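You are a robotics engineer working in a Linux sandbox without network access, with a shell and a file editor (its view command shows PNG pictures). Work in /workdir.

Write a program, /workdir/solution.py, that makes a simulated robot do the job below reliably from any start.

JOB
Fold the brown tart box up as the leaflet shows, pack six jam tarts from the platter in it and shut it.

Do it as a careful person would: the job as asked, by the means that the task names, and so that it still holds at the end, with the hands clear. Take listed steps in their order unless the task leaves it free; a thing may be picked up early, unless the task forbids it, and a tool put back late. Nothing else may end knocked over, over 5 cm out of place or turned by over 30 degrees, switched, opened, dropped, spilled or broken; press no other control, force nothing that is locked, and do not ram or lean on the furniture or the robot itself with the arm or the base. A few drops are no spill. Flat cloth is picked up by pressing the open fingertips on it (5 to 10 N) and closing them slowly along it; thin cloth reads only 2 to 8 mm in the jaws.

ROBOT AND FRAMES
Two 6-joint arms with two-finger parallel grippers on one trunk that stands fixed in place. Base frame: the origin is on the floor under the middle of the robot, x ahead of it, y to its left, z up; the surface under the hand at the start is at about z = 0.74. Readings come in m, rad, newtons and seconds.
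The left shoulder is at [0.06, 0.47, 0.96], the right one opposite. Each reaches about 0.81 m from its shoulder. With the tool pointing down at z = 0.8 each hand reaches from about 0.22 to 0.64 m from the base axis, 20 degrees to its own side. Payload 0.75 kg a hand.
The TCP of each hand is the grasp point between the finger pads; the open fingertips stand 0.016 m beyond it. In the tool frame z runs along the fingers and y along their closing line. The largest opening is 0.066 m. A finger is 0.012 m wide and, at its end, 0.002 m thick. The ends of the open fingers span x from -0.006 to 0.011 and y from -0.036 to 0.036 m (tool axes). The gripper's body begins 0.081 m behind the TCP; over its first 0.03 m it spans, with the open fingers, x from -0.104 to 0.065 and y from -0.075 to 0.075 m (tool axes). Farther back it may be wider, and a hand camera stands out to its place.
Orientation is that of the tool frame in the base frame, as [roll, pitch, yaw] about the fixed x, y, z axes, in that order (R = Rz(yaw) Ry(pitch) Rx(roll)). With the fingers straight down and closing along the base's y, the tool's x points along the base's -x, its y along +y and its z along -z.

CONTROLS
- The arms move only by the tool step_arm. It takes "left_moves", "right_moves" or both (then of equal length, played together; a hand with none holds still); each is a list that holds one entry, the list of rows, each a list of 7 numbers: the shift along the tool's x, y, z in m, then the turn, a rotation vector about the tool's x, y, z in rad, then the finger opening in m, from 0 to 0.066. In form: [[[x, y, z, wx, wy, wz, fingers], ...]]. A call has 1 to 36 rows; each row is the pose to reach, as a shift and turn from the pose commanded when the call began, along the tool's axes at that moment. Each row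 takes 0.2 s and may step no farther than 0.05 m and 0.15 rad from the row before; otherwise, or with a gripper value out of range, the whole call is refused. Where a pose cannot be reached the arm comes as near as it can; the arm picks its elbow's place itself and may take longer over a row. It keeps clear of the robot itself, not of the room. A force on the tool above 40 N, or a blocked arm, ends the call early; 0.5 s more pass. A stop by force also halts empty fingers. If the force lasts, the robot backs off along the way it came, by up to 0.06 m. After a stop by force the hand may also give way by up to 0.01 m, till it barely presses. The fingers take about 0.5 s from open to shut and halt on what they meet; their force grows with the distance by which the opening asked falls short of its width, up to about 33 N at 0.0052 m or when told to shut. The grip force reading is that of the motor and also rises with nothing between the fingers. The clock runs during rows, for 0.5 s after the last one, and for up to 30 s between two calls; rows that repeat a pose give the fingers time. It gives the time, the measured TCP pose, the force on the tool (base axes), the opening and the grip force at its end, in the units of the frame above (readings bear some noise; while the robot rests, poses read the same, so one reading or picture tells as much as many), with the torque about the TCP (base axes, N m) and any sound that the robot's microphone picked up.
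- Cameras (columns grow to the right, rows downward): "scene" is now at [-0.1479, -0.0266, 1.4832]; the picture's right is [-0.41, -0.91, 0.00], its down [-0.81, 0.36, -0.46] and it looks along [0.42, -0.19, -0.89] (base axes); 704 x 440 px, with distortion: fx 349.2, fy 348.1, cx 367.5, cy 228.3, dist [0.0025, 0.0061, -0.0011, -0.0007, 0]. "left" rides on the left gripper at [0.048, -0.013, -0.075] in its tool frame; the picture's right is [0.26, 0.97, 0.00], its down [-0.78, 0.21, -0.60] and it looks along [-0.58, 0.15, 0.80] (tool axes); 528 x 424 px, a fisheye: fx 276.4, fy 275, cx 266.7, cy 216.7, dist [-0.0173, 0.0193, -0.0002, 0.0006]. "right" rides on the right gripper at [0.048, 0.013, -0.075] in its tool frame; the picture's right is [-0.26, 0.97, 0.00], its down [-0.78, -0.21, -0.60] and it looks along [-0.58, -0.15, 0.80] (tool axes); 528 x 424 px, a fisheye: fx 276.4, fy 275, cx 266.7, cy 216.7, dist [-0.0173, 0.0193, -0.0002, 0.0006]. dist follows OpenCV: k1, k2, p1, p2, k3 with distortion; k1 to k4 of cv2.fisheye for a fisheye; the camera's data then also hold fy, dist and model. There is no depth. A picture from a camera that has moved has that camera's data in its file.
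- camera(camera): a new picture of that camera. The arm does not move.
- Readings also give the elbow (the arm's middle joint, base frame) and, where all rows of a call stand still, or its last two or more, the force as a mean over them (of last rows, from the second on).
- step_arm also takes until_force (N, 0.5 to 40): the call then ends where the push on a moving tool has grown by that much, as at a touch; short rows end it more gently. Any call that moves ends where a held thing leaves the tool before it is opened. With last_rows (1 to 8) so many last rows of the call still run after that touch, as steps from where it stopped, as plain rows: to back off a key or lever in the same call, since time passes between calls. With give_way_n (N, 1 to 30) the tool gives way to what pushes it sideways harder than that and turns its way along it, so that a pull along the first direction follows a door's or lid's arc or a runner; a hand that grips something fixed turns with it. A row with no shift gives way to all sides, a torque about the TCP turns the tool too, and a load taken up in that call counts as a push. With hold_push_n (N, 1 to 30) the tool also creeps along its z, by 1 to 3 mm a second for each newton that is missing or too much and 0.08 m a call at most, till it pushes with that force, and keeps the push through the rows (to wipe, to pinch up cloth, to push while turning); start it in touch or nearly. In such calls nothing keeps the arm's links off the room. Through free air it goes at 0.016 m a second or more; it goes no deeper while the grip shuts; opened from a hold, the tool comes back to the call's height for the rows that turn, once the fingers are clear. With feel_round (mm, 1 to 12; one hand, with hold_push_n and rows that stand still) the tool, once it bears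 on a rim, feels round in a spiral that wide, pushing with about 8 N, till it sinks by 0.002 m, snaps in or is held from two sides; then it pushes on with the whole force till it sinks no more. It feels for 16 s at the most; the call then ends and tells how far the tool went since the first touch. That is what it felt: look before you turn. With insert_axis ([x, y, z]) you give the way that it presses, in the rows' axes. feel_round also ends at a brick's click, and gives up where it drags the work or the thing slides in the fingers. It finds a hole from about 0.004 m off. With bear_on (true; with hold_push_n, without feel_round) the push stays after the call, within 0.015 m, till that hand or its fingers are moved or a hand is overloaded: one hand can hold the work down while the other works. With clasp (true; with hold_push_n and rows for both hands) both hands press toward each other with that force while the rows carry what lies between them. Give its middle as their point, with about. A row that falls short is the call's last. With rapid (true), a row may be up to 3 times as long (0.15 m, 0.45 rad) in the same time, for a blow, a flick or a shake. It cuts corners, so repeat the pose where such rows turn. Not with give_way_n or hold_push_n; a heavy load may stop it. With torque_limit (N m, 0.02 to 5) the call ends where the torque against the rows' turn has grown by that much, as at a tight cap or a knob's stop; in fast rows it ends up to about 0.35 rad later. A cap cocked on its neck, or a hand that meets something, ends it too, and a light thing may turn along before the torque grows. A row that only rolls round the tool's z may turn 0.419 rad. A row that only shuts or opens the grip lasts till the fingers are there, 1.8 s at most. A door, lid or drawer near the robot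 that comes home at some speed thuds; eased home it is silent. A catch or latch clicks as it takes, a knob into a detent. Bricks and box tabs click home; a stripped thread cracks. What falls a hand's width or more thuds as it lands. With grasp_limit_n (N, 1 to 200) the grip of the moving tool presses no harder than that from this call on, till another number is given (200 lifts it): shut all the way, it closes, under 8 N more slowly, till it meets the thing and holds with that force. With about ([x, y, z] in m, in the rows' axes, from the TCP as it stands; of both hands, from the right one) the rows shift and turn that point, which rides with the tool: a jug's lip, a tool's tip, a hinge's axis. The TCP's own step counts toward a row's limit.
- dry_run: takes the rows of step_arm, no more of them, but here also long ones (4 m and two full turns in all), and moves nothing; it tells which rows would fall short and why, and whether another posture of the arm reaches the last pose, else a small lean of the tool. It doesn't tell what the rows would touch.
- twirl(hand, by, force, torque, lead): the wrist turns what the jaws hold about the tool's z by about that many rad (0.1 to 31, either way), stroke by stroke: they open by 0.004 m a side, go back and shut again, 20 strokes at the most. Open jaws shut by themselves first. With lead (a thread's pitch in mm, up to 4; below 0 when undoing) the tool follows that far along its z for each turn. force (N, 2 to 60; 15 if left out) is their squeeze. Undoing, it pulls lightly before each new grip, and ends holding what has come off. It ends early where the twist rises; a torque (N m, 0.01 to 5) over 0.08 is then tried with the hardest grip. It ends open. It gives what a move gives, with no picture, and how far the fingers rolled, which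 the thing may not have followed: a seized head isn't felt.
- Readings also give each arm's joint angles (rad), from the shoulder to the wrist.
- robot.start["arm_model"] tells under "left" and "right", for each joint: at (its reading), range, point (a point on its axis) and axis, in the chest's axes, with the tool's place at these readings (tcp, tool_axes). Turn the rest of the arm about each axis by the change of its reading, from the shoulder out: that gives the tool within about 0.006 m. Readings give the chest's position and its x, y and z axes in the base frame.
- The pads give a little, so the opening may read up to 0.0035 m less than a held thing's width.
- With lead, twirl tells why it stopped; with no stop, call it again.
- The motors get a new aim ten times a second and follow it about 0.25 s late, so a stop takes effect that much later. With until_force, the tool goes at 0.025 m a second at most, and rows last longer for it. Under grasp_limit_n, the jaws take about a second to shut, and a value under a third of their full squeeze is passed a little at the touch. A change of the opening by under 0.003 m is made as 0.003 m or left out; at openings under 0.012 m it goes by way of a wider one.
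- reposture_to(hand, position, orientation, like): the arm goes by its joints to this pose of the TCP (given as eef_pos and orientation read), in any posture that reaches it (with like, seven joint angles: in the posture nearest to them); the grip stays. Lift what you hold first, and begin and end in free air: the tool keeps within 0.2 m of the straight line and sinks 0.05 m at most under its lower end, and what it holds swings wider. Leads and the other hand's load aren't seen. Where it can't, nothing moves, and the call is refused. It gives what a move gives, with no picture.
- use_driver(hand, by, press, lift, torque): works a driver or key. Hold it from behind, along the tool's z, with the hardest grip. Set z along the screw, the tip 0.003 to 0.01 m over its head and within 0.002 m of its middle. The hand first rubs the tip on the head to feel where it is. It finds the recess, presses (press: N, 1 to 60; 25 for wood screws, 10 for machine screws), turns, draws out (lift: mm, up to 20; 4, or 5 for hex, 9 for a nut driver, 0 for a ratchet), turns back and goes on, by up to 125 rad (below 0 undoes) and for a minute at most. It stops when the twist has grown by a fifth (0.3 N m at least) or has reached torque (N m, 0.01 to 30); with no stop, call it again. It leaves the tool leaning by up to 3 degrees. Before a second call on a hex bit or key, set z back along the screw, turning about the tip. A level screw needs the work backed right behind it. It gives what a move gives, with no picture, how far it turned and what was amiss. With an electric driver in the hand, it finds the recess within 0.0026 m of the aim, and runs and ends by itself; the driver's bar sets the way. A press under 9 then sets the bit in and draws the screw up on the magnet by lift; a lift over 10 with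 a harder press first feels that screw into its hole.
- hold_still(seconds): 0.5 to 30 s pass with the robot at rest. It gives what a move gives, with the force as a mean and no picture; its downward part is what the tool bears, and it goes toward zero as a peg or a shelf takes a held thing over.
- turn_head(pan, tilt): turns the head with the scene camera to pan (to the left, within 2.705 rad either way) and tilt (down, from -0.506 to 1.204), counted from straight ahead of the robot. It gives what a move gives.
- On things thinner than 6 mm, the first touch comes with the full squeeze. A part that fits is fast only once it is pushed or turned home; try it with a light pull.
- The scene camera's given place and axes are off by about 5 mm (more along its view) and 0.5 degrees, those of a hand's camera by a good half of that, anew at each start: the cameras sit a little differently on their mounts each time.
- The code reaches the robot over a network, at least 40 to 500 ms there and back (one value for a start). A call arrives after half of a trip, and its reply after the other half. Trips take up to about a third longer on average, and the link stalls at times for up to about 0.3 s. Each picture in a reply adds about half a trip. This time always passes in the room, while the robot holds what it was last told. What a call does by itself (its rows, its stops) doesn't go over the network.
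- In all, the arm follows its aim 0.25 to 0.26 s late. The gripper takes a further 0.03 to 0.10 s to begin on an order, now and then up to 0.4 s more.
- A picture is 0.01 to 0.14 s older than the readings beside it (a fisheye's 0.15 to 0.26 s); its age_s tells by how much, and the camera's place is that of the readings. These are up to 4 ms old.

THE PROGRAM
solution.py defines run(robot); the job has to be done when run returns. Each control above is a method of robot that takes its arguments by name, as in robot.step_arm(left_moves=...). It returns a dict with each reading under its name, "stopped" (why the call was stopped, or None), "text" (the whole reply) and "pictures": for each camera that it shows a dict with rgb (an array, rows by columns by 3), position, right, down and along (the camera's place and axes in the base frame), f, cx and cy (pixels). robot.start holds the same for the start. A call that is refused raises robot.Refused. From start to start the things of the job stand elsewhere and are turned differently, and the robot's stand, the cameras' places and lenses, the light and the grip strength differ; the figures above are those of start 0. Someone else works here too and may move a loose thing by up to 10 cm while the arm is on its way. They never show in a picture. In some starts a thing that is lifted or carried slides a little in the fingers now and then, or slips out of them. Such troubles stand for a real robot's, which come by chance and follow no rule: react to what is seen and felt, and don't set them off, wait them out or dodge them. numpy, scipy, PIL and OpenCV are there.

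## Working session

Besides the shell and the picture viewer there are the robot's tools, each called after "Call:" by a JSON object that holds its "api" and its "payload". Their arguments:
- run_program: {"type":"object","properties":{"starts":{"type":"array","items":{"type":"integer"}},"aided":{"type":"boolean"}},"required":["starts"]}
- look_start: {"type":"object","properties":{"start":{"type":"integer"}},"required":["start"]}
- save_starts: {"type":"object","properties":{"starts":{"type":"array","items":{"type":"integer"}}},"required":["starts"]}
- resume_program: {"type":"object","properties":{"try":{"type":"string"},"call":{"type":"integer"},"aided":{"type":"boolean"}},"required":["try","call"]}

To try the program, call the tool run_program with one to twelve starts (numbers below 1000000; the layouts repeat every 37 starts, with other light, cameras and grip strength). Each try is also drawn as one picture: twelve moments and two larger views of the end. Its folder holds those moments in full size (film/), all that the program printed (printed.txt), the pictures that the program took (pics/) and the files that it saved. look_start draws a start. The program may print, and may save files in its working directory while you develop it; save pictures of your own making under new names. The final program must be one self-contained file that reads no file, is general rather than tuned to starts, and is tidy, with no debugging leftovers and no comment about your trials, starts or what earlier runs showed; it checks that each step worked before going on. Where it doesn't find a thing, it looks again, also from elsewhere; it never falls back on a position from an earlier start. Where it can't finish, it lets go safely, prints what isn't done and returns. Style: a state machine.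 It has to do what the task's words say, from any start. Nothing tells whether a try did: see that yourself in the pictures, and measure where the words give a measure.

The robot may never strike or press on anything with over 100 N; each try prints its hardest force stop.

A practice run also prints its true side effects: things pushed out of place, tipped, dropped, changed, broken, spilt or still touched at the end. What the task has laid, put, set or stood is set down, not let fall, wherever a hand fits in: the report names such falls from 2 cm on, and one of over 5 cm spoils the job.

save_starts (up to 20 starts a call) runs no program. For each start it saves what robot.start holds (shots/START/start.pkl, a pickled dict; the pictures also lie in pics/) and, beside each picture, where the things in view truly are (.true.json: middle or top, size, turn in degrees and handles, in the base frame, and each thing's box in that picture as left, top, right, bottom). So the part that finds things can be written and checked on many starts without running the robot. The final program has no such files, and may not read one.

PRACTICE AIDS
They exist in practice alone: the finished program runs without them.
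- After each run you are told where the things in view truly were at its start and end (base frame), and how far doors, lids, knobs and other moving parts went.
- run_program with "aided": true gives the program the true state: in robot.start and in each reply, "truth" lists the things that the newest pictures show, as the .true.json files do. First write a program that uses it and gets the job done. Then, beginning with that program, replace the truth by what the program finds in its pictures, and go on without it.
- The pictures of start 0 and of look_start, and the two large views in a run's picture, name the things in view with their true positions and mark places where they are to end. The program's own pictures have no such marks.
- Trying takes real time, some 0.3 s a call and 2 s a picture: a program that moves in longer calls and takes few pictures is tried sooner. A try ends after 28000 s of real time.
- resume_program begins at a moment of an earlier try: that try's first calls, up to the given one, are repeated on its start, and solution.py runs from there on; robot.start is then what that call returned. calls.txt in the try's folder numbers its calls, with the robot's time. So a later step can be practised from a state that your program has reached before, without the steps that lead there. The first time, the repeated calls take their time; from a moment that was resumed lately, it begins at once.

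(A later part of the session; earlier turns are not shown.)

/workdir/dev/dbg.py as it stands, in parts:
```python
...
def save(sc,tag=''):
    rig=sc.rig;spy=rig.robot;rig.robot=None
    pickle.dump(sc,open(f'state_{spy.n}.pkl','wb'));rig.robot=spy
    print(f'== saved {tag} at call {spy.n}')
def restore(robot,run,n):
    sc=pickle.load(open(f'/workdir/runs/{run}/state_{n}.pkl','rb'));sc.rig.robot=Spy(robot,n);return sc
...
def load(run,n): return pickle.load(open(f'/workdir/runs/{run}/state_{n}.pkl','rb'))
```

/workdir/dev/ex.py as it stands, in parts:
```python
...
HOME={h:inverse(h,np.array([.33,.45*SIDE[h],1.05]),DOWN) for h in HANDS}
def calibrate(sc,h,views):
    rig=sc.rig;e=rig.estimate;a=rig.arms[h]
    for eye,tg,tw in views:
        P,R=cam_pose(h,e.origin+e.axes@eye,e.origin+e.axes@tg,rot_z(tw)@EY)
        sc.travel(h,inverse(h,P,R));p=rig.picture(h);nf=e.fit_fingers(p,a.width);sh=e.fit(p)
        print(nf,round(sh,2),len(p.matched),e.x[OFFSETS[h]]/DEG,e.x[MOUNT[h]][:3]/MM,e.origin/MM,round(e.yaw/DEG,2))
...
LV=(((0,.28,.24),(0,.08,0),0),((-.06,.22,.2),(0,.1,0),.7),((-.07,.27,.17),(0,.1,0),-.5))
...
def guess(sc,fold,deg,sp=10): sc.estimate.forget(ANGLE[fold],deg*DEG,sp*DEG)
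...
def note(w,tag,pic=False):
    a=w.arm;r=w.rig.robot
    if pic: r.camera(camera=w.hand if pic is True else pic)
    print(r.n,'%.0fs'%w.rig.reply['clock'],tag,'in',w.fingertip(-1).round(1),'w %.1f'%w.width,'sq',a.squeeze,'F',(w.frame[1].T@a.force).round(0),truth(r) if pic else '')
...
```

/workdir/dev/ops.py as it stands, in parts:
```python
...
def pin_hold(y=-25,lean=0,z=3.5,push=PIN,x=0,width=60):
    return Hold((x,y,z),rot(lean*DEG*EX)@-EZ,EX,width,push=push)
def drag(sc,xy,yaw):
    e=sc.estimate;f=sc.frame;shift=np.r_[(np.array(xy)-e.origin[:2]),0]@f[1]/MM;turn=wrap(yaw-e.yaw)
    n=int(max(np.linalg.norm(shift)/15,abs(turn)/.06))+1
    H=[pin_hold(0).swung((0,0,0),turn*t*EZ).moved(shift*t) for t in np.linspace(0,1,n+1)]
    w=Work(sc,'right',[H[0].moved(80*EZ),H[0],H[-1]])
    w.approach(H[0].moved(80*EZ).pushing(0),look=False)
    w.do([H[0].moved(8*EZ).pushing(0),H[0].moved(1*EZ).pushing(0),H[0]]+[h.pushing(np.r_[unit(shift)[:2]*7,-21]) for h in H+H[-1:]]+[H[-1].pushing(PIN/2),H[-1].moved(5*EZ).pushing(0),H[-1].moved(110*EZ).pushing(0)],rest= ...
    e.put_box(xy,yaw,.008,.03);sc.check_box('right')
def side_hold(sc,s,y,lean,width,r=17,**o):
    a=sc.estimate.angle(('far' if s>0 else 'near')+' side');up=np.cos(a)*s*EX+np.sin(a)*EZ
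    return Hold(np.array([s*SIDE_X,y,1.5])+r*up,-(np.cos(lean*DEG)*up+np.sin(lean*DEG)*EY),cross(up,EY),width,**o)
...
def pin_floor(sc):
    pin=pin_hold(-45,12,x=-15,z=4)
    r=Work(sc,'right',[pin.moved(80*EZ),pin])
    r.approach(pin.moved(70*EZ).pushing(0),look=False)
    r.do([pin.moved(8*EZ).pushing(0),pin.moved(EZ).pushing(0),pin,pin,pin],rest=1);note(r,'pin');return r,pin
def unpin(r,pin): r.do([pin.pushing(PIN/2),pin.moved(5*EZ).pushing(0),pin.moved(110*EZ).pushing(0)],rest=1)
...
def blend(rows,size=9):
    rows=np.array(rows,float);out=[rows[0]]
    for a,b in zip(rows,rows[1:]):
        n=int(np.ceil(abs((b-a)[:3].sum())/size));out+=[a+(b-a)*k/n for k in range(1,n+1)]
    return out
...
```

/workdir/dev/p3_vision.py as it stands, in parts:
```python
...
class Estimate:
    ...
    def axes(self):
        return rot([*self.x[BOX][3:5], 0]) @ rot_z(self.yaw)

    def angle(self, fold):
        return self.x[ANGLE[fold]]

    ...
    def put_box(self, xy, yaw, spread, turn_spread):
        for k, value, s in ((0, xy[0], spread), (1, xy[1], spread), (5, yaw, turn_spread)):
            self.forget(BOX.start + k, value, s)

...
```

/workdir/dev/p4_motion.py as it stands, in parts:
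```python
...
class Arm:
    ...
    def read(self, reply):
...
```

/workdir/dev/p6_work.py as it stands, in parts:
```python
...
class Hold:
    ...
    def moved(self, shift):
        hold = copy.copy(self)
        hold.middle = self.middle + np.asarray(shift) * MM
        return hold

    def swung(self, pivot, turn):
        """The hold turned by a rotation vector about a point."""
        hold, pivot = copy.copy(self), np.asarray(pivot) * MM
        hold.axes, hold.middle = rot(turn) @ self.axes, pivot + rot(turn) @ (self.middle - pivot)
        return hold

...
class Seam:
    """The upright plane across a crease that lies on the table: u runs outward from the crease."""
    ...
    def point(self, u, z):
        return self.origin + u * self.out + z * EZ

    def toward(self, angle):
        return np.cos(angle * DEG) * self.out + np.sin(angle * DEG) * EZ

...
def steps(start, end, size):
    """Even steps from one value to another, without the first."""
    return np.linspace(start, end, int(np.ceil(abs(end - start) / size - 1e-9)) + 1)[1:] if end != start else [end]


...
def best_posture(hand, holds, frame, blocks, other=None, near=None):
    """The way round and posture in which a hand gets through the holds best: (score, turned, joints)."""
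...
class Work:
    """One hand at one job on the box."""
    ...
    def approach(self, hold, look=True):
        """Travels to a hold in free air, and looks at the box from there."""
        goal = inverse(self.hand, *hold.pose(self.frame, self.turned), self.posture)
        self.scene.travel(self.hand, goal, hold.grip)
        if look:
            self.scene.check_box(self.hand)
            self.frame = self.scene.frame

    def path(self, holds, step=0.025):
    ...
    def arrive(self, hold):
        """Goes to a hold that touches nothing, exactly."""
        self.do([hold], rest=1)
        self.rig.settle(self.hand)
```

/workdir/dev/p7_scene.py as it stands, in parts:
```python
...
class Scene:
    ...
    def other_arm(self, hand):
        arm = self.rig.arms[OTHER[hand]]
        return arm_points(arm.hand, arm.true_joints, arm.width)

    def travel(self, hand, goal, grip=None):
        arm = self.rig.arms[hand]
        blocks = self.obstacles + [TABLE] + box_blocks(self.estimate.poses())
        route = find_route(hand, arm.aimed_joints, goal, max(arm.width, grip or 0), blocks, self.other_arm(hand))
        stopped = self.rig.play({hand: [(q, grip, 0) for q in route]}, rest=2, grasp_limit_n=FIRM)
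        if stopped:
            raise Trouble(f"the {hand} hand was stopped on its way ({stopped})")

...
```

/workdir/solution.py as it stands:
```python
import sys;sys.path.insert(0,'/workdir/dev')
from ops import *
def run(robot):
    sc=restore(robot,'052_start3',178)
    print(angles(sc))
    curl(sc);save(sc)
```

Call:
{"api": "resume_program", "payload": {"try": "052_start3", "call": 178, "aided": true}}

```text
start 3: the program crashed; ended at 274 s after 0 calls; force stops 0; side effects: none; picture: runs/060_start3/film.png
truly, at the start (base frame, m): brown tart box middle [0.439, -0.214, 0.742], turned 173.0 degrees; jam tart middle [0.573, 0.11, 0.761], turned 18.0 degrees; brown tart box inside top [0.438, -0.215, 0.743], turned 173.0 degrees; jam tart middle [0.577, 0.196, 0.761], turned 42.0 degrees; jam tart middle [0.566, 0.018, 0.761], turned 32.0 degrees; jam tart middle [0.491, 0.204, 0.761], turned 78.0 degrees; jam tart middle [0.486, 0.11, 0.761], turned 1.0 degrees; jam tart middle [0.483, 0.027, 0.761], turned 43.0 degrees; brown tart box front wall middle [0.454, -0.091, 0.742], turned to -0.1 degrees (shut 90.0, open 0.0); brown tart box right front ear middle [0.338, -0.074, 0.742], turned to 0.0 degrees (shut 90.0, open 0.0); brown tart box wall top middle [0.458, -0.067, 0.742], turned to -0.0 degrees (shut 90.0, open 0.0); brown tart box right side middle [0.321, -0.198, 0.742], turned to 0.0 degrees (shut 90.0, open 0.0); brown tart box inner wall middle [0.461, -0.042, 0.742], turned to -0.0 degrees (shut 90.0, open 0.0); brown tart box left front ear middle [0.572, -0.104, 0.742], turned to 0.0 degrees (shut 90.0, open 0.0); brown tart box left side middle [0.556, -0.229, 0.742], turned to 0.0 degrees (shut 90.0,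 open 0.0); platter middle [0.529, 0.111, 0.745], turned -3.0 degrees
truly, at the end (base frame, m): brown tart box middle [0.41, -0.249, 0.742], turned 174.0 degrees; jam tart middle [0.574, 0.112, 0.761], turned 18.0 degrees; brown tart box inside top [0.41, -0.251, 0.743], turned 174.0 degrees; jam tart middle [0.579, 0.198, 0.761], turned 41.0 degrees; jam tart middle [0.566, 0.021, 0.761], turned 31.0 degrees; jam tart middle [0.492, 0.207, 0.761], turned 77.0 degrees; jam tart middle [0.487, 0.114, 0.761], turned 1.0 degrees; jam tart middle [0.483, 0.03, 0.761], turned 43.0 degrees; brown tart box right front ear middle [0.341, -0.132, 0.77], turned to 66.6 degrees (shut 90.0, open 0.0); brown tart box right side middle [0.307, -0.238, 0.762], turned to 69.5 degrees (shut 90.0, open 0.0); brown tart box front wall middle [0.423, -0.128, 0.751], turned to 24.6 degrees (shut 90.0, open 0.0); brown tart box wall top middle [0.425, -0.106, 0.761], turned to 0.0 degrees (shut 90.0, open 0.0); brown tart box inner wall middle [0.428, -0.084, 0.771], turned to 0.0 degrees (shut 90.0, open 0.0); brown tart box right back ear middle [0.315, -0.349, 0.769], turned to 62.0 degrees (shut 90.0, open 0.0); brown tart box left front ear middle [0.501, -0.149, 0.77], turned to 67.0 degrees (shut 90.0, open 0.0); brown tart box back wall middle [0.397, -0.371, 0.742], turned to 0.0 degrees (shut 90.0, open 0.0)
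truly, parts that move: brown tart box front wall turns from 90 (shut) to 0 (open) degrees: -0.1 at the start, -0.1 to 54 on the way, 24.6 at the end; brown tart box right front ear turns from 90 (shut) to 0 (open) degrees: 0 at the start, -0.9 to 127.2 on the way, 66.6 at the end; brown tart box wall top turns from 90 (shut) to 0 (open) degrees: -0 at the start, -0 to -0 on the way, 0 at the end; brown tart box right side turns from 90 (shut) to 0 (open) degrees: 0 at the start, 0 to 135 on the way, 69.5 at the end; brown tart box inner wall turns from 90 (shut) to 0 (open) degrees: -0 at the start, -0 to -0 on the way, 0 at the end; brown tart box left front ear turns from 90 (shut) to 0 (open) degrees: 0 at the start, -6.8 to 126.9 on the way, 67 at the end; brown tart box left side turns from 90 (shut) to 0 (open) degrees: 0 at the start, -0.1 to 139.4 on the way, 71.3 at the end; brown tart box back wall turns from 90 (shut) to 0 (open) degrees: 0 at the start, 0 to 0.2 on the way, 0 at the end
{'front': 24.8, 'far side': 78.1, 'far front ear': 66.7, 'far back ear': 67.2, 'near side': 70.1, 'near front ear': 65.2, 'near back ear': 62.4}
Traceback (most recent call last):
  File "solution.py", line 6, in run
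    curl(sc);save(sc)
    ~~~~^^^^
  File "/workdir/dev/ops.py", line 165, in curl
    w=Work(sc,hand,[first.drawn_back(50),first,grip(90,c,r,3),grip(most,down,r,3)])
  File "/workdir/dev/p6_work.py", line 103, in __init__
    raise Trouble(f"the {hand} hand can't work where the box stands")
lib.Trouble: the right hand can't work where the box stands
```

```bash
cd /workdir; cat > /tmp/t.py <<'EOF'
import sys;sys.path.insert(0,'/workdir/dev')
from ops import *
sc=load('052_start3',178)
f=24.8;seam=Seam(-15,FRONT_Y,EY);c=seam.point(0,1.5)+49.8*seam.toward(f)
def grip(angle,crease,r,width,**o): return Hold(crease+r*seam.toward(angle),-seam.toward(angle),seam.toward(angle-90),width,**o)
for out in (20,10):
  for H in ([grip(90-out,c,60,38),grip(90-out,c,10,38)],[grip(90,c,10,3),grip(143,seam.point(49.8,1.5),10,3)]):
    why('right',H,sc.frame,sc.obstacles);print()
EOF
python3 /tmp/t.py
```

```text
right 1 reach 0.597 q4 1.59..1.80 margin [2.14 0.12 0.24 2.86 0.39 2.03] gaps [121.26  36.46] 
right 1 reach 0.597 q4 -1.80..-1.59 margin [2.14 0.12 0.24 0.09 0.03 0.91] gaps [121.26  36.46] 
right -1 reach 0.593 q4 1.57..1.76 margin [2.13 0.16 0.31 2.87 0.43 0.93] gaps [116.78  36.6 ] 
right -1 reach 0.593 q4 -1.76..-1.57 margin [2.13 0.16 0.31 0.09 0.07 2.01] gaps [116.78  36.6 ] 

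right 1 reach 0.517 q4 0.51..1.07 margin [2.24 0.44 0.99 1.28 1.12 2.11] gaps [158.22  70.  ] 
right 1 reach 0.517 q4 -1.07..-0.51 margin [ 2.24  0.44  0.99 -0.09  0.76 -1.03] gaps [158.22  70.  ] 
right -1 reach 0.512 q4 0.49..1.06 margin [ 2.23  0.46  1.02  1.25  1.13 -1.06] gaps [93.55 70.13] 
right -1 reach 0.512 q4 -1.06..-0.49 margin [ 2.23  0.46  1.02 -0.09  0.77  2.08] gaps [93.55 70.13] 

right 1 reach 0.560 q4 1.32..1.45 margin [2.19 0.33 0.68 2.95 0.74 2.06] gaps [150.66  45.45] 
right 1 reach 0.560 q4 -1.45..-1.32 margin [2.19 0.33 0.68 0.01 0.38 0.9 ] gaps [150.66  45.45] 
right -1 reach 0.555 q4 1.30..1.44 margin [2.17 0.34 0.72 2.95 0.75 0.91] gaps [115.42  45.56] 
right -1 reach 0.555 q4 -1.44..-1.30 margin [2.17 0.34 0.72 0.01 0.39 2.04] gaps [115.42  45.56] 

right 1 reach 0.517 q4 0.51..1.07 margin [2.24 0.44 0.99 1.28 1.12 2.11] gaps [158.22  70.  ] 
right 1 reach 0.517 q4 -1.07..-0.51 margin [ 2.24  0.44  0.99 -0.09  0.76 -1.03] gaps [158.22  70.  ] 
right -1 reach 0.512 q4 0.49..1.06 margin [ 2.23  0.46  1.02  1.25  1.13 -1.06] gaps [93.55 70.13] 
right -1 reach 0.512 q4 -1.06..-0.49 margin [ 2.23  0.46  1.02 -0.09  0.77  2.08] gaps [93.55 70.13] 
```

```bash
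cd /workdir; sed -i 's/curl(sc);save/curl(sc,out=10);save/' solution.py
```

```text
(no output)
```

Call:
{"api": "resume_program", "payload": {"try": "052_start3", "call": 178, "aided": true}}

```text
start 3: the program ran to its end; ended at 292 s after 12 calls; force stops 0; side effects: none; picture: runs/061_start3/film.png
truly, at the start (base frame, m): brown tart box middle [0.439, -0.214, 0.742], turned 173.0 degrees; jam tart middle [0.573, 0.11, 0.761], turned 18.0 degrees; brown tart box inside top [0.438, -0.215, 0.743], turned 173.0 degrees; jam tart middle [0.577, 0.196, 0.761], turned 42.0 degrees; jam tart middle [0.566, 0.018, 0.761], turned 32.0 degrees; jam tart middle [0.491, 0.204, 0.761], turned 78.0 degrees; jam tart middle [0.486, 0.11, 0.761], turned 1.0 degrees; jam tart middle [0.483, 0.027, 0.761], turned 43.0 degrees; brown tart box front wall middle [0.454, -0.091, 0.742], turned to -0.1 degrees (shut 90.0, open 0.0); brown tart box right front ear middle [0.338, -0.074, 0.742], turned to 0.0 degrees (shut 90.0, open 0.0); brown tart box wall top middle [0.458, -0.067, 0.742], turned to -0.0 degrees (shut 90.0, open 0.0); brown tart box right side middle [0.321, -0.198, 0.742], turned to 0.0 degrees (shut 90.0, open 0.0); brown tart box inner wall middle [0.461, -0.042, 0.742], turned to -0.0 degrees (shut 90.0, open 0.0); brown tart box left front ear middle [0.572, -0.104, 0.742], turned to 0.0 degrees (shut 90.0, open 0.0); brown tart box left side middle [0.556, -0.229, 0.742], turned to 0.0 degrees (shut 90.0, open 0.0); platter middle [0.529, 0.111, 0.745], turned -3.0 degrees
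truly, at the end (base frame, m): brown tart box middle [0.407, -0.253, 0.742], turned 174.0 degrees; jam tart middle [0.574, 0.112, 0.761], turned 18.0 degrees; brown tart box inside top [0.407, -0.255, 0.743], turned 174.0 degrees; jam tart middle [0.579, 0.198, 0.761], turned 41.0 degrees; jam tart middle [0.566, 0.021, 0.761], turned 31.0 degrees; jam tart middle [0.492, 0.207, 0.761], turned 77.0 degrees; jam tart middle [0.487, 0.114, 0.761], turned 1.0 degrees; jam tart middle [0.483, 0.03, 0.761], turned 43.0 degrees; brown tart box inner wall middle [0.423, -0.102, 0.774], turned to 68.5 degrees (shut 90.0, open 0.0); brown tart box wall top middle [0.423, -0.107, 0.753], turned to 1.0 degrees (shut 90.0, open 0.0); brown tart box front wall middle [0.42, -0.131, 0.747], turned to 13.7 degrees (shut 90.0, open 0.0); brown tart box right front ear middle [0.339, -0.136, 0.77], turned to 66.9 degrees (shut 90.0, open 0.0); brown tart box left front ear middle [0.498, -0.154, 0.77], turned to 67.4 degrees (shut 90.0, open 0.0); brown tart box right side middle [0.304, -0.242, 0.762], turned to 69.5 degrees (shut 90.0, open 0.0); brown tart box left side middle [0.51, -0.264, 0.762], turned to 71.3 degrees (shut 90.0, open 0.0); brown tart box right back ear middle [0.312, -0.353, 0.769], turned to 61.9 degrees (shut 90.0, open 0.0)
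truly, parts that move: brown tart box front wall turns from 90 (shut) to 0 (open) degrees: -0.1 at the start, -0.1 to 28.5 on the way, 13.7 at the end; brown tart box right front ear turns from 90 (shut) to 0 (open) degrees: 0 at the start, 0 to 73 on the way, 66.9 at the end; brown tart box wall top turns from 90 (shut) to 0 (open) degrees: -0 at the start, -0 to 11.7 on the way, 1 at the end; brown tart box right side turns from 90 (shut) to 0 (open) degrees: 0 at the start, 0 to 69.5 on the way, 69.5 at the end; brown tart box inner wall turns from 90 (shut) to 0 (open) degrees: -0 at the start, -0 to 131.7 on the way, 68.5 at the end; brown tart box left front ear turns from 90 (shut) to 0 (open) degrees: 0 at the start, 0 to 73 on the way, 67.4 at the end; brown tart box left side turns from 90 (shut) to 0 (open) degrees: 0 at the start, 0 to 71.3 on the way, 71.3 at the end; brown tart box right back ear turns from 90 (shut) to 0 (open) degrees: 62 at the start, 61.9 to 62 on the way, 61.9 at the end
{'front': 24.8, 'far side': 78.1, 'far front ear': 66.7, 'far back ear': 67.2, 'near side': 70.1, 'near front ear': 65.2, 'near back ear': 62.4}
   look 180 0.71 [ 412.35 -244.09] -5.9 {'front': 24.4, 'far side': 78.1, 'far front ear': 66.7, 'far back ear': 67.1, 'near side': 70.1, 'near front ear': 65.3, 'near back ear': 62.3} | front=24.6 near front ear=66.6 far front ear=67.0 near side=69.5 far side=71.3 box=[0.41, -0.249] -6.0 tilt 0
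182 280s start r 18.0 in [-15.  148.2  27.6] w 43.0 sq 0.0 F [1. 0. 2.] front=24.6 near front ear=66.6 far front ear=67.0 near side=69.5 far side=71.3 box=[0.41, -0.249] -6.0 tilt 0
184 283s clamp in [-15.5 150.6  46. ] w 7.5 sq 9.5 F [3. 6. 2.] inner=18.8 top=11.7 front=28.5 near front ear=66.5 far front ear=67.0 near side=69.5 far side=71.3 box=[0.409, -0.253] -6.0 tilt 0
186 285s 100 in [-17.2 148.7  23.5] w 7.7 sq 9.9 F [ 0.  1. 11.] inner=70.6 top=7.0 near front ear=66.5 far front ear=67.0 near side=69.5 far side=71.3 box=[0.409, -0.256] -5.0 tilt 0
188 288s most in [-15.9 138.5  12. ] w 1.8 sq 33.1 F [0. 2. 5.] inner=131.7 front=0.3 top=9.4 near front ear=73.0 far front ear=73.0 near side=69.5 far side=71.3 near back ear=61.9 box=[0.412, -0.251] -5.0 tilt 0
   look 190 0.49 [ 412.35 -244.09] -5.9 {'front': 15.0, 'top': 15.0, 'inner': 70.0, 'far side': 78.1, 'far front ear': 66.7, 'far back ear': 67.1, 'near side': 70.1, 'near front ear': 65.3, 'near back ear': 62.3} | inner=68.5 top=1.0 front=13.7 near front ear=66.9 far front ear=67.4 near side=69.5 far side=71.3 near back ear=61.9 box=[0.407, -0.253] -6.0 tilt 0
== saved  at call 190
```

```bash
cd /workdir; cat > /tmp/t.py <<'EOF'
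import sys;sys.path.insert(0,'/workdir/dev')
from ops import *
sc=load('061_start3',190);sc.estimate.put_box((.41,-.249),-6*DEG,.005,.02)
for y,lean,most in ((76,-6,72),(66,-6,76),(66,-10,76),(55,-6,76)):
    shut=side_hold(sc,-1,y,lean,3,grip=0);piv=(0,FRONT_Y,1.5)
    H=[shut.swung(piv,-a*DEG*EX) for a in (0,most/2,most)]
    print(y,lean,most);why('right',H[2:],sc.frame,sc.obstacles+[TABLE]);print(best_posture('right',H,sc.frame,sc.obstacles))
EOF
python3 /tmp/t.py
```

```text
76 -6 72
right 1 reach 0.582 q4 2.07..2.07 margin [ 1.85 -0.07  0.46  2.37  0.12  2.51] gaps [ 32.4   68.44 -37.32] 
right 1 reach 0.582 q4 -2.07..-2.07 margin [ 1.85 -0.07  0.46  0.59 -0.24  0.45] gaps [ 32.4   68.44 -37.32] 
right -1 reach 0.578 q4 2.06..2.06 margin [ 1.85 -0.03  0.51  2.37  0.13  0.44] gaps [32.39 68.77  8.45] 
right -1 reach 0.578 q4 -2.06..-2.06 margin [ 1.85 -0.03  0.51  0.59 -0.23  2.52] gaps [32.39 68.77  8.45] 
None
66 -6 76
right 1 reach 0.588 q4 2.15..2.15 margin [ 1.85 -0.1   0.39  2.32  0.04  2.45] gaps [ 31.39  68.64 -37.51] 
right 1 reach 0.588 q4 -2.15..-2.15 margin [ 1.85 -0.1   0.39  0.64 -0.32  0.51] gaps [ 31.39  68.64 -37.51] 
right -1 reach 0.584 q4 2.14..2.14 margin [ 1.85 -0.07  0.44  2.33  0.05  0.5 ] gaps [32.77 68.97 11.29] 
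right -1 reach 0.584 q4 -2.14..-2.14 margin [ 1.85 -0.07  0.44  0.63 -0.31  2.46] gaps [32.77 68.97 11.29] 
None
66 -10 76
right 1 reach 0.580 q4 2.07..2.07 margin [ 1.85 -0.04  0.48  2.37  0.12  2.49] gaps [ 32.83  71.01 -27.31] 
right 1 reach 0.580 q4 -2.07..-2.07 margin [ 1.85 -0.04  0.48  0.58 -0.24  0.47] gaps [ 32.83  71.01 -27.31] 
right -1 reach 0.576 q4 2.06..2.06 margin [ 1.85 -0.    0.53  2.38  0.13  0.47] gaps [32.85 71.42 18.43] 
right -1 reach 0.576 q4 -2.06..-2.06 margin [ 1.85 -0.    0.53  0.58 -0.23  2.49] gaps [32.85 71.42 18.43] 
None
55 -6 76
right 1 reach 0.583 q4 2.14..2.14 margin [ 1.85 -0.06  0.45  2.33  0.05  2.46] gaps [ 32.49  72.48 -26.84] 
right 1 reach 0.583 q4 -2.14..-2.14 margin [ 1.85 -0.06  0.45  0.63 -0.31  0.5 ] gaps [ 32.49  72.48 -26.84] 
right -1 reach 0.579 q4 2.13..2.13 margin [ 1.85 -0.02  0.49  2.33  0.06  0.5 ] gaps [32.49 72.99 21.97] 
right -1 reach 0.579 q4 -2.13..-2.13 margin [ 1.85 -0.02  0.49  0.63 -0.3   2.46] gaps [32.49 72.99 21.97] 
None
```

```bash
cd /workdir; cat >> dev/ops.py <<'EOF'

def d2(a): return np.array([np.cos(a*DEG),np.sin(a*DEG)])
def straddle(P,out,width,finger,force=(0,0),x=-53,side=24,grip=None):
    closing=rot(-out*DEG*EX)@EY
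    along=-(np.cos(side*DEG)*(rot(-out*DEG*EX)@EZ)-np.sin(side*DEG)*EX)
    return Hold((x,FRONT_Y+P[0],P[1]+1.5),along,closing,width,finger=finger,grip=grip,push=np.array([0,*force],float))
def lift_hold(f,out=30,width=66,gap=0,force=3):
    P=np.interp(f,(14,60,88),(46,42,40))*d2(f-np.interp(f,(14,60),(7,2.2)))+[gap,0]
    return straddle(P,out,width,1,force*d2(f+90))
def tuck_hold(t1,t2,t3,out,force,rho=33,lead=0,grip=None):
    tot=t1+t2+t3;P=43*d2(t1)+6.8*d2(t1+t2)+rho*d2(tot)+(1.5+lead)*d2(tot-90)
    P[0]+=2*np.clip((180-tot)/20,0,1)
    n=d2(t1-90);w=(2-P@n)/(d2(-out)@n)
    return straddle(P,out,w,-1,force*d2(tot+90),grip=grip)
def roll3(sc):
    e=sc.estimate;rig=sc.rig
    f,t2,t3=[e.angle(k)/DEG for k in ('front','top','inner')]
    K=[(86,t2+2,t3+2,32,0),(86,20,76,22,5),(87,45,80,14,7),(88,70,82,8,7),(90,85,88,5,5)]
    first=lift_hold(f,gap=14,force=0)
    L=[lift_hold(a) for a in steps(f,86,7)]
    plan=[first.moved(70*EZ),first]+L[::3]+[tuck_hold(*k) for k in K]
    why('left',plan,sc.frame,sc.obstacles+[TABLE])
    r,pin=pin_floor(sc)
    w=Work(sc,'left',plan)
    w.approach(first.moved(70*EZ));w.arrive(first);note(w,'start',True)
    w.do([lift_hold(f)]+L,rest=1);note(w,'raised',True)
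    w.do([lift_hold(86,36,66),lift_hold(86,38,52),lift_hold(86,38,41),tuck_hold(*K[0])],rest=1);note(w,'land',True)
    for i in range(4):
        w.do([tuck_hold(*k) for k in blend(K[i:i+2],7)[1:]],rest=1);note(w,'%d'%sum(K[i+1][:3]),True)
    w.do([straddle((-8.3,11),3,9.8,-1,grip=0)]*4,rest=1);note(w,'squeeze',True)
    w.do([straddle((-20,14),6,30,-1)]*3+[straddle((-20,110),6,30,-1)],rest=2)
    note(w,'free',True);unpin(r,pin);note(w,'scene','scene');save(sc)
EOF
cat > solution.py <<'EOF'
import sys;sys.path.insert(0,'/workdir/dev')
from ops import *
def run(robot):
    sc=restore(robot,'061_start3',190)
    sc.estimate.put_box((.409,-.248),-6*DEG,.005,.02)
    guess(sc,'top',1,3);guess(sc,'front',14,3);guess(sc,'inner',68,3);guess(sc,'far side',72,3)
    drag(sc,(.40,-.19),-8*DEG)
    sc.travel('right',HOME['right'])
    calibrate(sc,'left',LV);save(sc)
    roll3(sc)
EOF
```

```text
(no output)
```

Call:
{"api": "resume_program", "payload": {"try": "061_start3", "call": 190, "aided": true}}

```text
start 3: the program crashed; ended at 322 s after 12 calls; force stops 0; side effects: tart box is still touched; picture: runs/062_start3/film.png
truly, at the start (base frame, m): brown tart box middle [0.439, -0.214, 0.742], turned 173.0 degrees; jam tart middle [0.573, 0.11, 0.761], turned 18.0 degrees; brown tart box inside top [0.438, -0.215, 0.743], turned 173.0 degrees; jam tart middle [0.577, 0.196, 0.761], turned 42.0 degrees; jam tart middle [0.566, 0.018, 0.761], turned 32.0 degrees; jam tart middle [0.491, 0.204, 0.761], turned 78.0 degrees; jam tart middle [0.486, 0.11, 0.761], turned 1.0 degrees; jam tart middle [0.483, 0.027, 0.761], turned 43.0 degrees; brown tart box front wall middle [0.454, -0.091, 0.742], turned to -0.1 degrees (shut 90.0, open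 0.0); brown tart box right front ear middle [0.338, -0.074, 0.742], turned to 0.0 degrees (shut 90.0, open 0.0); brown tart box wall top middle [0.458, -0.067, 0.742], turned to -0.0 degrees (shut 90.0, open 0.0); brown tart box right side middle [0.321, -0.198, 0.742], turned to 0.0 degrees (shut 90.0, open 0.0); brown tart box inner wall middle [0.461, -0.042, 0.742], turned to -0.0 degrees (shut 90.0, open 0.0); brown tart box left front ear middle [0.572, -0.104, 0.742], turned to 0.0 degrees (shut 90.0, open 0.0); brown tart box left side middle [0.556, -0.229, 0.742], turned to 0.0 degrees (shut 90.0, open 0.0); platter middle [0.529, 0.111, 0.745], turned -3.0 degrees
truly, at the end (base frame, m): brown tart box middle [0.403, -0.2, 0.741], turned 174.0 degrees; jam tart middle [0.574, 0.112, 0.761], turned 18.0 degrees; brown tart box inside top [0.403, -0.201, 0.743], turned 174.0 degrees; jam tart middle [0.579, 0.198, 0.761], turned 41.0 degrees; jam tart middle [0.566, 0.021, 0.761], turned 31.0 degrees; jam tart middle [0.492, 0.207, 0.761], turned 77.0 degrees; jam tart middle [0.487, 0.114, 0.761], turned 1.0 degrees; jam tart middle [0.483, 0.03, 0.761], turned 43.0 degrees; brown tart box back wall middle [0.391, -0.322, 0.741], turned to 0.0 degrees (shut 90.0, open 0.0); brown tart box right back ear middle [0.309, -0.301, 0.769], turned to 61.9 degrees (shut 90.0, open 0.0); brown tart box right side middle [0.299, -0.19, 0.762], turned to 69.5 degrees (shut 90.0, open 0.0); brown tart box inner wall middle [0.417, -0.048, 0.774], turned to 68.3 degrees (shut 90.0, open 0.0); brown tart box left back ear middle [0.474, -0.314, 0.769], turned to 68.3 degrees (shut 90.0, open 0.0); brown tart box left side middle [0.506, -0.21, 0.762], turned to 71.3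 degrees (shut 90.0, open 0.0); brown tart box wall top middle [0.417, -0.053, 0.753], turned to 1.0 degrees (shut 90.0, open 0.0); brown tart box right front ear middle [0.333, -0.083, 0.77], turned to 66.7 degrees (shut 90.0, open 0.0)
truly, parts that move: brown tart box front wall turns from 90 (shut) to 0 (open) degrees: -0.1 at the start, -0.1 to 28.5 on the way, 13.6 at the end; brown tart box right front ear turns from 90 (shut) to 0 (open) degrees: 0 at the start, 0 to 73 on the way, 66.7 at the end; brown tart box wall top turns from 90 (shut) to 0 (open) degrees: -0 at the start, -0 to 11.7 on the way, 1 at the end; brown tart box right side turns from 90 (shut) to 0 (open) degrees: 0 at the start, 0 to 69.5 on the way, 69.5 at the end; brown tart box inner wall turns from 90 (shut) to 0 (open) degrees: -0 at the start, -0 to 131.7 on the way, 68.3 at the end; brown tart box left front ear turns from 90 (shut) to 0 (open) degrees: 0 at the start, 0 to 73 on the way, 67.2 at the end; brown tart box left side turns from 90 (shut) to 0 (open) degrees: 0 at the start, 0 to 71.3 on the way, 71.3 at the end; brown tart box right back ear turns from 90 (shut) to 0 (open) degrees: 62 at the start, 61.9 to 62 on the way, 61.9 at the end
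   look 193 0.54 [ 403.87 -194.97] -5.3 {'front': 14.0, 'top': -0.4, 'inner': 66.3, 'far side': 70.6, 'far front ear': 66.7, 'far back ear': 66.9, 'near side': 70.2, 'near front ear': 65.4, 'near back ear': 62.3} | near side=69.5 far side=71.3 near front ear=66.7 far front ear=67.2 front=13.6 inner=68.3 near back ear=61.9 far back ear=68.3 box=[0.403, -0.2] -6.0 tilt 0
1 0.72 356 [ 0.07 -0.26  0.35 -1.81 -0.15  1.21] [ 0.15 -0.28 -0.66] [ 405.64 -196.3   741.49] -5.5
2 0.77 189 [ 0.1  -0.36  1.07 -1.44 -0.64  0.97] [-0.08 -0.34 -0.98] [ 405.41 -196.23  741.49] -5.38
1 0.75 334 [ 0.11 -0.39  1.03 -1.33 -0.61  0.95] [ 0.04 -0.41 -0.8 ] [ 405.6  -196.53  741.49] -5.38
== saved  at call 200
left 1 reach 0.583 q4 0.23..1.04 margin [1.87 0.1  0.44 2.66 1.15 1.63] gaps [77.92 63.46  5.31] 
left 1 reach 0.583 q4 -1.04..-0.23 margin [1.87 0.1  0.44 0.14 0.79 1.18] gaps [77.92 63.46  5.31] 
left -1 reach 0.580 q4 0.22..1.02 margin [1.85 0.11 0.48 2.62 1.17 1.2 ] gaps [ 5.96 64.69  5.31] 
left -1 reach 0.580 q4 -1.02..-0.22 margin [1.85 0.11 0.48 0.17 0.81 1.55] gaps [ 5.96 64.69  5.31] 
202 322s pin in [-45.8 -46.9   3.9] w 59.5 sq 0.1 F [-4. -4. 24.] 
Traceback (most recent call last):
  File "solution.py", line 10, in run
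    roll3(sc)
    ~~~~~^^^^
  File "/workdir/dev/ops.py", line 197, in roll3
    w=Work(sc,'left',plan)
  File "/workdir/dev/p6_work.py", line 103, in __init__
    raise Trouble(f"the {hand} hand can't work where the box stands")
lib.Trouble: the left hand can't work where the box stands
```

```bash
cd /workdir; python3 - <<'EOF'
s=open('dev/ops.py').read()
s=s.replace("def straddle(P,out,width,finger,force=(0,0),x=-53,side=24,grip=None):\n","def straddle(P,out,width,finger,force=(0,0),x=-53,grip=None):\n    side=np.interp(out,(5,30),(28,5))\n")
s=s.replace("""    why('left',plan,sc.frame,sc.obstacles+[TABLE])
    r,pin=pin_floor(sc)
""","""    r,pin=pin_floor(sc)
    why('left',plan,sc.frame,sc.obstacles+[TABLE],sc.other_arm('left'))
""")
open('dev/ops.py','w').write(s)
EOF
cat > solution.py <<'EOF'
import sys;sys.path.insert(0,'/workdir/dev')
from ops import *
def run(robot):
    sc=restore(robot,'062_start3',200)
    roll3(sc)
EOF
```

```text
(no output)
```

Call:
{"api": "resume_program", "payload": {"try": "062_start3", "call": 200, "aided": true}}

```text
start 3: the program crashed; ended at 322 s after 2 calls; force stops 0; side effects: tart box is still touched; picture: runs/063_start3/film.png
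truly, at the start (base frame, m): brown tart box middle [0.439, -0.214, 0.742], turned 173.0 degrees; jam tart middle [0.573, 0.11, 0.761], turned 18.0 degrees; brown tart box inside top [0.438, -0.215, 0.743], turned 173.0 degrees; jam tart middle [0.577, 0.196, 0.761], turned 42.0 degrees; jam tart middle [0.566, 0.018, 0.761], turned 32.0 degrees; jam tart middle [0.491, 0.204, 0.761], turned 78.0 degrees; jam tart middle [0.486, 0.11, 0.761], turned 1.0 degrees; jam tart middle [0.483, 0.027, 0.761], turned 43.0 degrees; brown tart box front wall middle [0.454, -0.091, 0.742], turned to -0.1 degrees (shut 90.0, open 0.0); brown tart box right front ear middle [0.338, -0.074, 0.742], turned to 0.0 degrees (shut 90.0, open 0.0); brown tart box wall top middle [0.458, -0.067, 0.742], turned to -0.0 degrees (shut 90.0, open 0.0); brown tart box right side middle [0.321, -0.198, 0.742], turned to 0.0 degrees (shut 90.0, open 0.0); brown tart box inner wall middle [0.461, -0.042, 0.742], turned to -0.0 degrees (shut 90.0, open 0.0); brown tart box left front ear middle [0.572, -0.104, 0.742], turned to 0.0 degrees (shut 90.0, open 0.0); brown tart box left side middle [0.556, -0.229, 0.742], turned to 0.0 degrees (shut 90.0, open 0.0); platter middle [0.529, 0.111, 0.745], turned -3.0 degrees
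truly, at the end (base frame, m): brown tart box middle [0.403, -0.2, 0.741], turned 174.0 degrees; jam tart middle [0.574, 0.112, 0.761], turned 18.0 degrees; brown tart box inside top [0.403, -0.201, 0.743], turned 174.0 degrees; jam tart middle [0.579, 0.198, 0.761], turned 41.0 degrees; jam tart middle [0.566, 0.021, 0.761], turned 31.0 degrees; jam tart middle [0.492, 0.207, 0.761], turned 77.0 degrees; jam tart middle [0.487, 0.114, 0.761], turned 1.0 degrees; jam tart middle [0.483, 0.03, 0.761], turned 43.0 degrees; brown tart box back wall middle [0.391, -0.322, 0.741], turned to 0.0 degrees (shut 90.0, open 0.0); brown tart box right back ear middle [0.309, -0.301, 0.769], turned to 61.9 degrees (shut 90.0, open 0.0); brown tart box right side middle [0.299, -0.19, 0.762], turned to 69.5 degrees (shut 90.0, open 0.0); brown tart box inner wall middle [0.417, -0.048, 0.774], turned to 68.3 degrees (shut 90.0, open 0.0); brown tart box left back ear middle [0.474, -0.314, 0.769], turned to 68.3 degrees (shut 90.0, open 0.0); brown tart box left side middle [0.506, -0.21, 0.762], turned to 71.3 degrees (shut 90.0, open 0.0); brown tart box wall top middle [0.417, -0.053, 0.753], turned to 1.0 degrees (shut 90.0, open 0.0); brown tart box right front ear middle [0.333, -0.083, 0.77], turned to 66.7 degrees (shut 90.0, open 0.0)
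truly, parts that move: brown tart box front wall turns from 90 (shut) to 0 (open) degrees: -0.1 at the start, -0.1 to 13.7 on the way, 13.6 at the end; brown tart box right front ear turns from 90 (shut) to 0 (open) degrees: 0 at the start, 0 to 66.9 on the way, 66.7 at the end; brown tart box wall top turns from 90 (shut) to 0 (open) degrees: -0 at the start, -0 to 1 on the way, 1 at the end; brown tart box right side turns from 90 (shut) to 0 (open) degrees: 0 at the start, 0 to 69.5 on the way, 69.5 at the end; brown tart box inner wall turns from 90 (shut) to 0 (open) degrees: -0 at the start, -0 to 68.5 on the way, 68.3 at the end; brown tart box left front ear turns from 90 (shut) to 0 (open) degrees: 0 at the start, 0 to 67.4 on the way, 67.2 at the end; brown tart box left side turns from 90 (shut) to 0 (open) degrees: 0 at the start, 0 to 71.3 on the way, 71.3 at the end; brown tart box right back ear turns from 90 (shut) to 0 (open) degrees: 61.9 at the start, 61.9 to 61.9 on the way, 61.9 at the end
202 322s pin in [-46.5 -47.1   4.2] w 59.7 sq 0.2 F [-3. -3. 22.] 
left 1 reach 0.578 q4 0.59..0.99 margin [1.84 0.12 0.51 2.56 1.2  1.7 ] gaps [72.98 44.72  6.35] other 3
left 1 reach 0.578 q4 -0.99..-0.59 margin [ 1.84  0.12  0.51 -0.57  0.84  0.44] gaps [72.98 44.72  6.35] other 3
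left -1 reach 0.575 q4 0.57..0.97 margin [1.83 0.13 0.54 2.56 1.22 0.44] gaps [ 0.05 54.2   6.35] other 3
left -1 reach 0.575 q4 -0.97..-0.57 margin [ 1.83  0.13  0.54 -0.58  0.86  1.67] gaps [ 0.05 54.2   6.35] other 3
Traceback (most recent call last):
  File "solution.py", line 5, in run
    roll3(sc)
    ~~~~~^^^^
  File "/workdir/dev/ops.py", line 198, in roll3
    w=Work(sc,'left',plan)
  File "/workdir/dev/p6_work.py", line 103, in __init__
    raise Trouble(f"the {hand} hand can't work where the box stands")
lib.Trouble: the left hand can't work where the box stands
```

```bash
cd /workdir; sed -i 's/pin=pin_hold(-45,12,x=-15,z=4)/pin=pin_hold(-42,-22,x=-5,z=4)/' dev/ops.py; python3 - <<'EOF'
import sys;sys.path.insert(0,'/workdir/dev')
from ops import *
for l in (12,-22): print(pin_hold(-42,l).axes[:,2])
EOF
```

```text
[ 0.    0.21 -0.98]
[ 0.   -0.37 -0.93]
```

```bash
cd /workdir; sed -i 's/pin=pin_hold(-42,-22,x=-5,z=4)/pin=pin_hold(-42,22,x=-5,z=4.5)/' dev/ops.py
```

```text
(no output)
```

Call:
{"api": "resume_program", "payload": {"try": "062_start3", "call": 200, "aided": true}}

```text
start 3: the program ran to its end; ended at 353 s after 28 calls; force stops 0; side effects: none; picture: runs/064_start3/film.png
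truly, at the start (base frame, m): brown tart box middle [0.439, -0.214, 0.742], turned 173.0 degrees; jam tart middle [0.573, 0.11, 0.761], turned 18.0 degrees; brown tart box inside top [0.438, -0.215, 0.743], turned 173.0 degrees; jam tart middle [0.577, 0.196, 0.761], turned 42.0 degrees; jam tart middle [0.566, 0.018, 0.761], turned 32.0 degrees; jam tart middle [0.491, 0.204, 0.761], turned 78.0 degrees; jam tart middle [0.486, 0.11, 0.761], turned 1.0 degrees; jam tart middle [0.483, 0.027, 0.761], turned 43.0 degrees; brown tart box front wall middle [0.454, -0.091, 0.742], turned to -0.1 degrees (shut 90.0, open 0.0); brown tart box right front ear middle [0.338, -0.074, 0.742], turned to 0.0 degrees (shut 90.0, open 0.0); brown tart box wall top middle [0.458, -0.067, 0.742], turned to -0.0 degrees (shut 90.0, open 0.0); brown tart box right side middle [0.321, -0.198, 0.742], turned to 0.0 degrees (shut 90.0, open 0.0); brown tart box inner wall middle [0.461, -0.042, 0.742], turned to -0.0 degrees (shut 90.0, open 0.0); brown tart box left front ear middle [0.572, -0.104, 0.742], turned to 0.0 degrees (shut 90.0, open 0.0); brown tart box left side middle [0.556, -0.229, 0.742], turned to 0.0 degrees (shut 90.0, open 0.0); platter middle [0.529, 0.111, 0.745], turned -3.0 degrees
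truly, at the end (base frame, m): brown tart box middle [0.401, -0.195, 0.742], turned 176.0 degrees; jam tart middle [0.574, 0.112, 0.761], turned 18.0 degrees; brown tart box inside top [0.401, -0.197, 0.743], turned 176.0 degrees; jam tart middle [0.579, 0.198, 0.761], turned 41.0 degrees; jam tart middle [0.566, 0.021, 0.761], turned 31.0 degrees; jam tart middle [0.492, 0.207, 0.761], turned 77.0 degrees; jam tart middle [0.487, 0.114, 0.761], turned 1.0 degrees; jam tart middle [0.483, 0.03, 0.761], turned 43.0 degrees; brown tart box inner wall middle [0.411, -0.068, 0.796], turned to 68.8 degrees (shut 90.0, open 0.0); brown tart box right front ear middle [0.331, -0.082, 0.77], turned to 70.5 degrees (shut 90.0, open 0.0); brown tart box wall top middle [0.411, -0.061, 0.775], turned to 0.9 degrees (shut 90.0, open 0.0); brown tart box front wall middle [0.41, -0.079, 0.757], turned to 45.7 degrees (shut 90.0, open 0.0); brown tart box right side middle [0.298, -0.187, 0.762], turned to 72.3 degrees (shut 90.0, open 0.0); brown tart box left back ear middle [0.473, -0.308, 0.768], turned to 68.2 degrees (shut 90.0, open 0.0); brown tart box left front ear middle [0.486, -0.095, 0.769], turned to 72.4 degrees (shut 90.0, open 0.0); brown tart box right back ear middle [0.31, -0.298, 0.768], turned to 61.9 degrees (shut 90.0, open 0.0)
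truly, parts that move: brown tart box front wall turns from 90 (shut) to 0 (open) degrees: -0.1 at the start, -0.1 to 84.6 on the way, 45.7 at the end; brown tart box right front ear turns from 90 (shut) to 0 (open) degrees: 0 at the start, 0 to 110.1 on the way, 70.5 at the end; brown tart box wall top turns from 90 (shut) to 0 (open) degrees: -0 at the start, -8.2 to 1 on the way, 0.9 at the end; brown tart box right side turns from 90 (shut) to 0 (open) degrees: 0 at the start, 0 to 72.9 on the way, 72.3 at the end; brown tart box inner wall turns from 90 (shut) to 0 (open) degrees: -0 at the start, -0 to 97.8 on the way, 68.8 at the end; brown tart box left front ear turns from 90 (shut) to 0 (open) degrees: 0 at the start, 0 to 72.4 on the way, 72.4 at the end; brown tart box left side turns from 90 (shut) to 0 (open) degrees: 0 at the start, 0 to 74.6 on the way, 74.6 at the end; brown tart box back wall turns from 90 (shut) to 0 (open) degrees: 0 at the start, 0 to 0.2 on the way, 0.2 at the end
ont': 15.3, 'top': 2.5, 'inner': 66.0, 'far side': 70.2, 'far front ear': 66.7, 'far back ear': 66.9, 'near side': 70.0, 'near front ear': 65.4, 'near back ear': 61.8} | near front ear=66.7 inner=68.3 near back ear=61.9 far back ear=68.3 top=1.0 near side=69.5 front=13.6 box=[0.403, -0.199] -5.0 tilt 0
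210 331s start in [-50.9 103.4  42.6] w 66.0 sq 0.0 F [-1.  2.  2.] near front ear=66.7 inner=68.3 top=1.0 front=13.6 near back ear=61.9 far back ear=68.2 near side=69.5 box=[0.403, -0.199] -5.0 tilt 0
212 335s raised in [-45.7  53.1  75.3] w 66.0 sq 0.1 F [-4. 10.  3.] inner=68.3 near front ear=84.9 top=1.0 front=79.4 near back ear=61.9 far back ear=68.2 near side=67.9 box=[0.403, -0.199] -5.0 tilt 0
214 337s land in [-48.4  78.9  61.7] w 44.7 sq 29.8 F [-3.  6.  1.] near front ear=82.0 inner=97.8 top=-8.2 front=67.5 near back ear=61.9 far back ear=68.2 near side=68.3 box=[0.403, -0.199] -5.0 tilt 0
216 339s 182 in [-47.2  71.   57.4] w 44.5 sq 29.6 F [-6. 11. 12.] near front ear=93.7 inner=97.5 top=-8.2 front=75.1 near back ear=61.9 far back ear=68.2 near side=68.6 box=[0.403, -0.199] -5.0 tilt 0
218 341s 212 in [-46.2  65.   53.2] w 44.5 sq 29.5 F [-8. 10. 20.] near front ear=103.5 inner=97.2 top=-8.1 front=81.6 near back ear=61.9 far back ear=68.2 near side=69.8 box=[0.403, -0.199] -5.0 tilt 0
220 343s 240 in [-45.8  62.2  49.6] w 44.5 sq 29.0 F [-7.  5. 20.] near front ear=108.6 inner=96.2 top=-6.4 front=84.4 near back ear=61.9 far back ear=68.2 near side=71.2 box=[0.403, -0.2] -5.0 tilt 0
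222 345s 263 in [-45.3  62.4  48.1] w 44.2 sq 29.6 F [-4.  2. 19.] near front ear=109.4 inner=96.0 top=-4.8 front=84.3 near back ear=61.9 far back ear=68.2 near side=72.1 box=[0.403, -0.199] -5.0 tilt 0
224 347s squeeze in [-45.3  62.4  46.5] w 44.2 sq 28.6 F [-2.  3. 16.] near front ear=110.0 inner=95.6 top=-3.1 front=84.1 near back ear=61.9 near side=72.9 far back ear=68.2 box=[0.403, -0.199] -5.0 tilt 0
   ! 225 step_arm ['stopped in row 8 (left hand): the held thing left the tool; the commanded pose is now the measured one']
226 350s free in [-47.4  83.9 115.2] w 30.5 sq 0.0 F [-1.  3.  0.] inner=68.8 near back ear=61.9 near front ear=70.5 far back ear=68.2 near side=72.3 top=0.9 far side=74.6 box=[0.401, -0.195] -4.0 tilt 0
228 353s scene in [-47.3  83.7 115.4] w 30.5 sq 0.0 F [-2.  3.  0.] inner=68.8 near front ear=70.5 top=0.9 front=45.7 near side=72.3 far back ear=68.2 far front ear=72.4 near back ear=61.9 box=[0.401, -0.195] -4.0 tilt 0
== saved  at call 228
```

```bash
cd /workdir; cat >> dev/ops.py <<'EOF'

def notch_hold(t1,t2,t3,rho,out,force,width,lead=0):
    tot=t1+t2+t3;P=43*d2(t1)+6.8*d2(t1+t2)+rho*d2(tot)+(1.5+lead)*d2(tot-90)
    P[0]+=2*np.clip((180-tot)/20,0,1)
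    return straddle(P,out,width,-1,force*d2(min(tot+90,max(tot+60,270))))
def roll4(sc):
    e=sc.estimate;rig=sc.rig
    f,t2,t3=[e.angle(k)/DEG for k in ('front','top','inner')]
    K=[(f,t2,t3,15,25,0,17),(60,1,78,15,25,3,17),(76,2,88,16,25,4,18),(87,3,95,18,22,5,21),(88,8,105,26,16,8,30),(88,25,108,30,12,9,29),(89,55,100,32,7,9,23),(90,85,88,33,5,7,14)]
    first=notch_hold(*K[0],lead=12)
    plan=[first.moved(50*EZ),first]+[notch_hold(*k) for k in K]
    r,pin=pin_floor(sc)
    w=Work(sc,'left',plan)
    w.approach(first.moved(50*EZ));w.arrive(first);note(w,'start',True)
    w.do([notch_hold(*k) for k in blend(K[:3],8)],10,rest=1);note(w,'166',True)
    for i in range(2,7):
        w.do([notch_hold(*k) for k in blend(K[i:i+2],6)[1:]],10,rest=1);note(w,'%d'%sum(K[i+1][:3]),True)
    w.do([straddle((-8.3,11),3,9.8,-1,grip=0)]*4,rest=1);note(w,'squeeze',True)
    w.do([straddle((-20,14),6,30,-1)]*3,rest=2);note(w,'open',True)
    w.do([straddle((-20,110),6,30,-1)],rest=2)
    note(w,'free',True);unpin(r,pin);note(w,'scene','scene');save(sc)
EOF
cat > solution.py <<'EOF'
import sys;sys.path.insert(0,'/workdir/dev')
from ops import *
def run(robot):
    sc=restore(robot,'064_start3',228)
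    sc.estimate.put_box((.403,-.192),-4*DEG,.005,.02)
    for k,v in (('front',46),('top',1),('inner',69),('near front ear',70),('far front ear',72)): guess(sc,k,v,2)
    roll4(sc)
EOF
```

```text
(no output)
```

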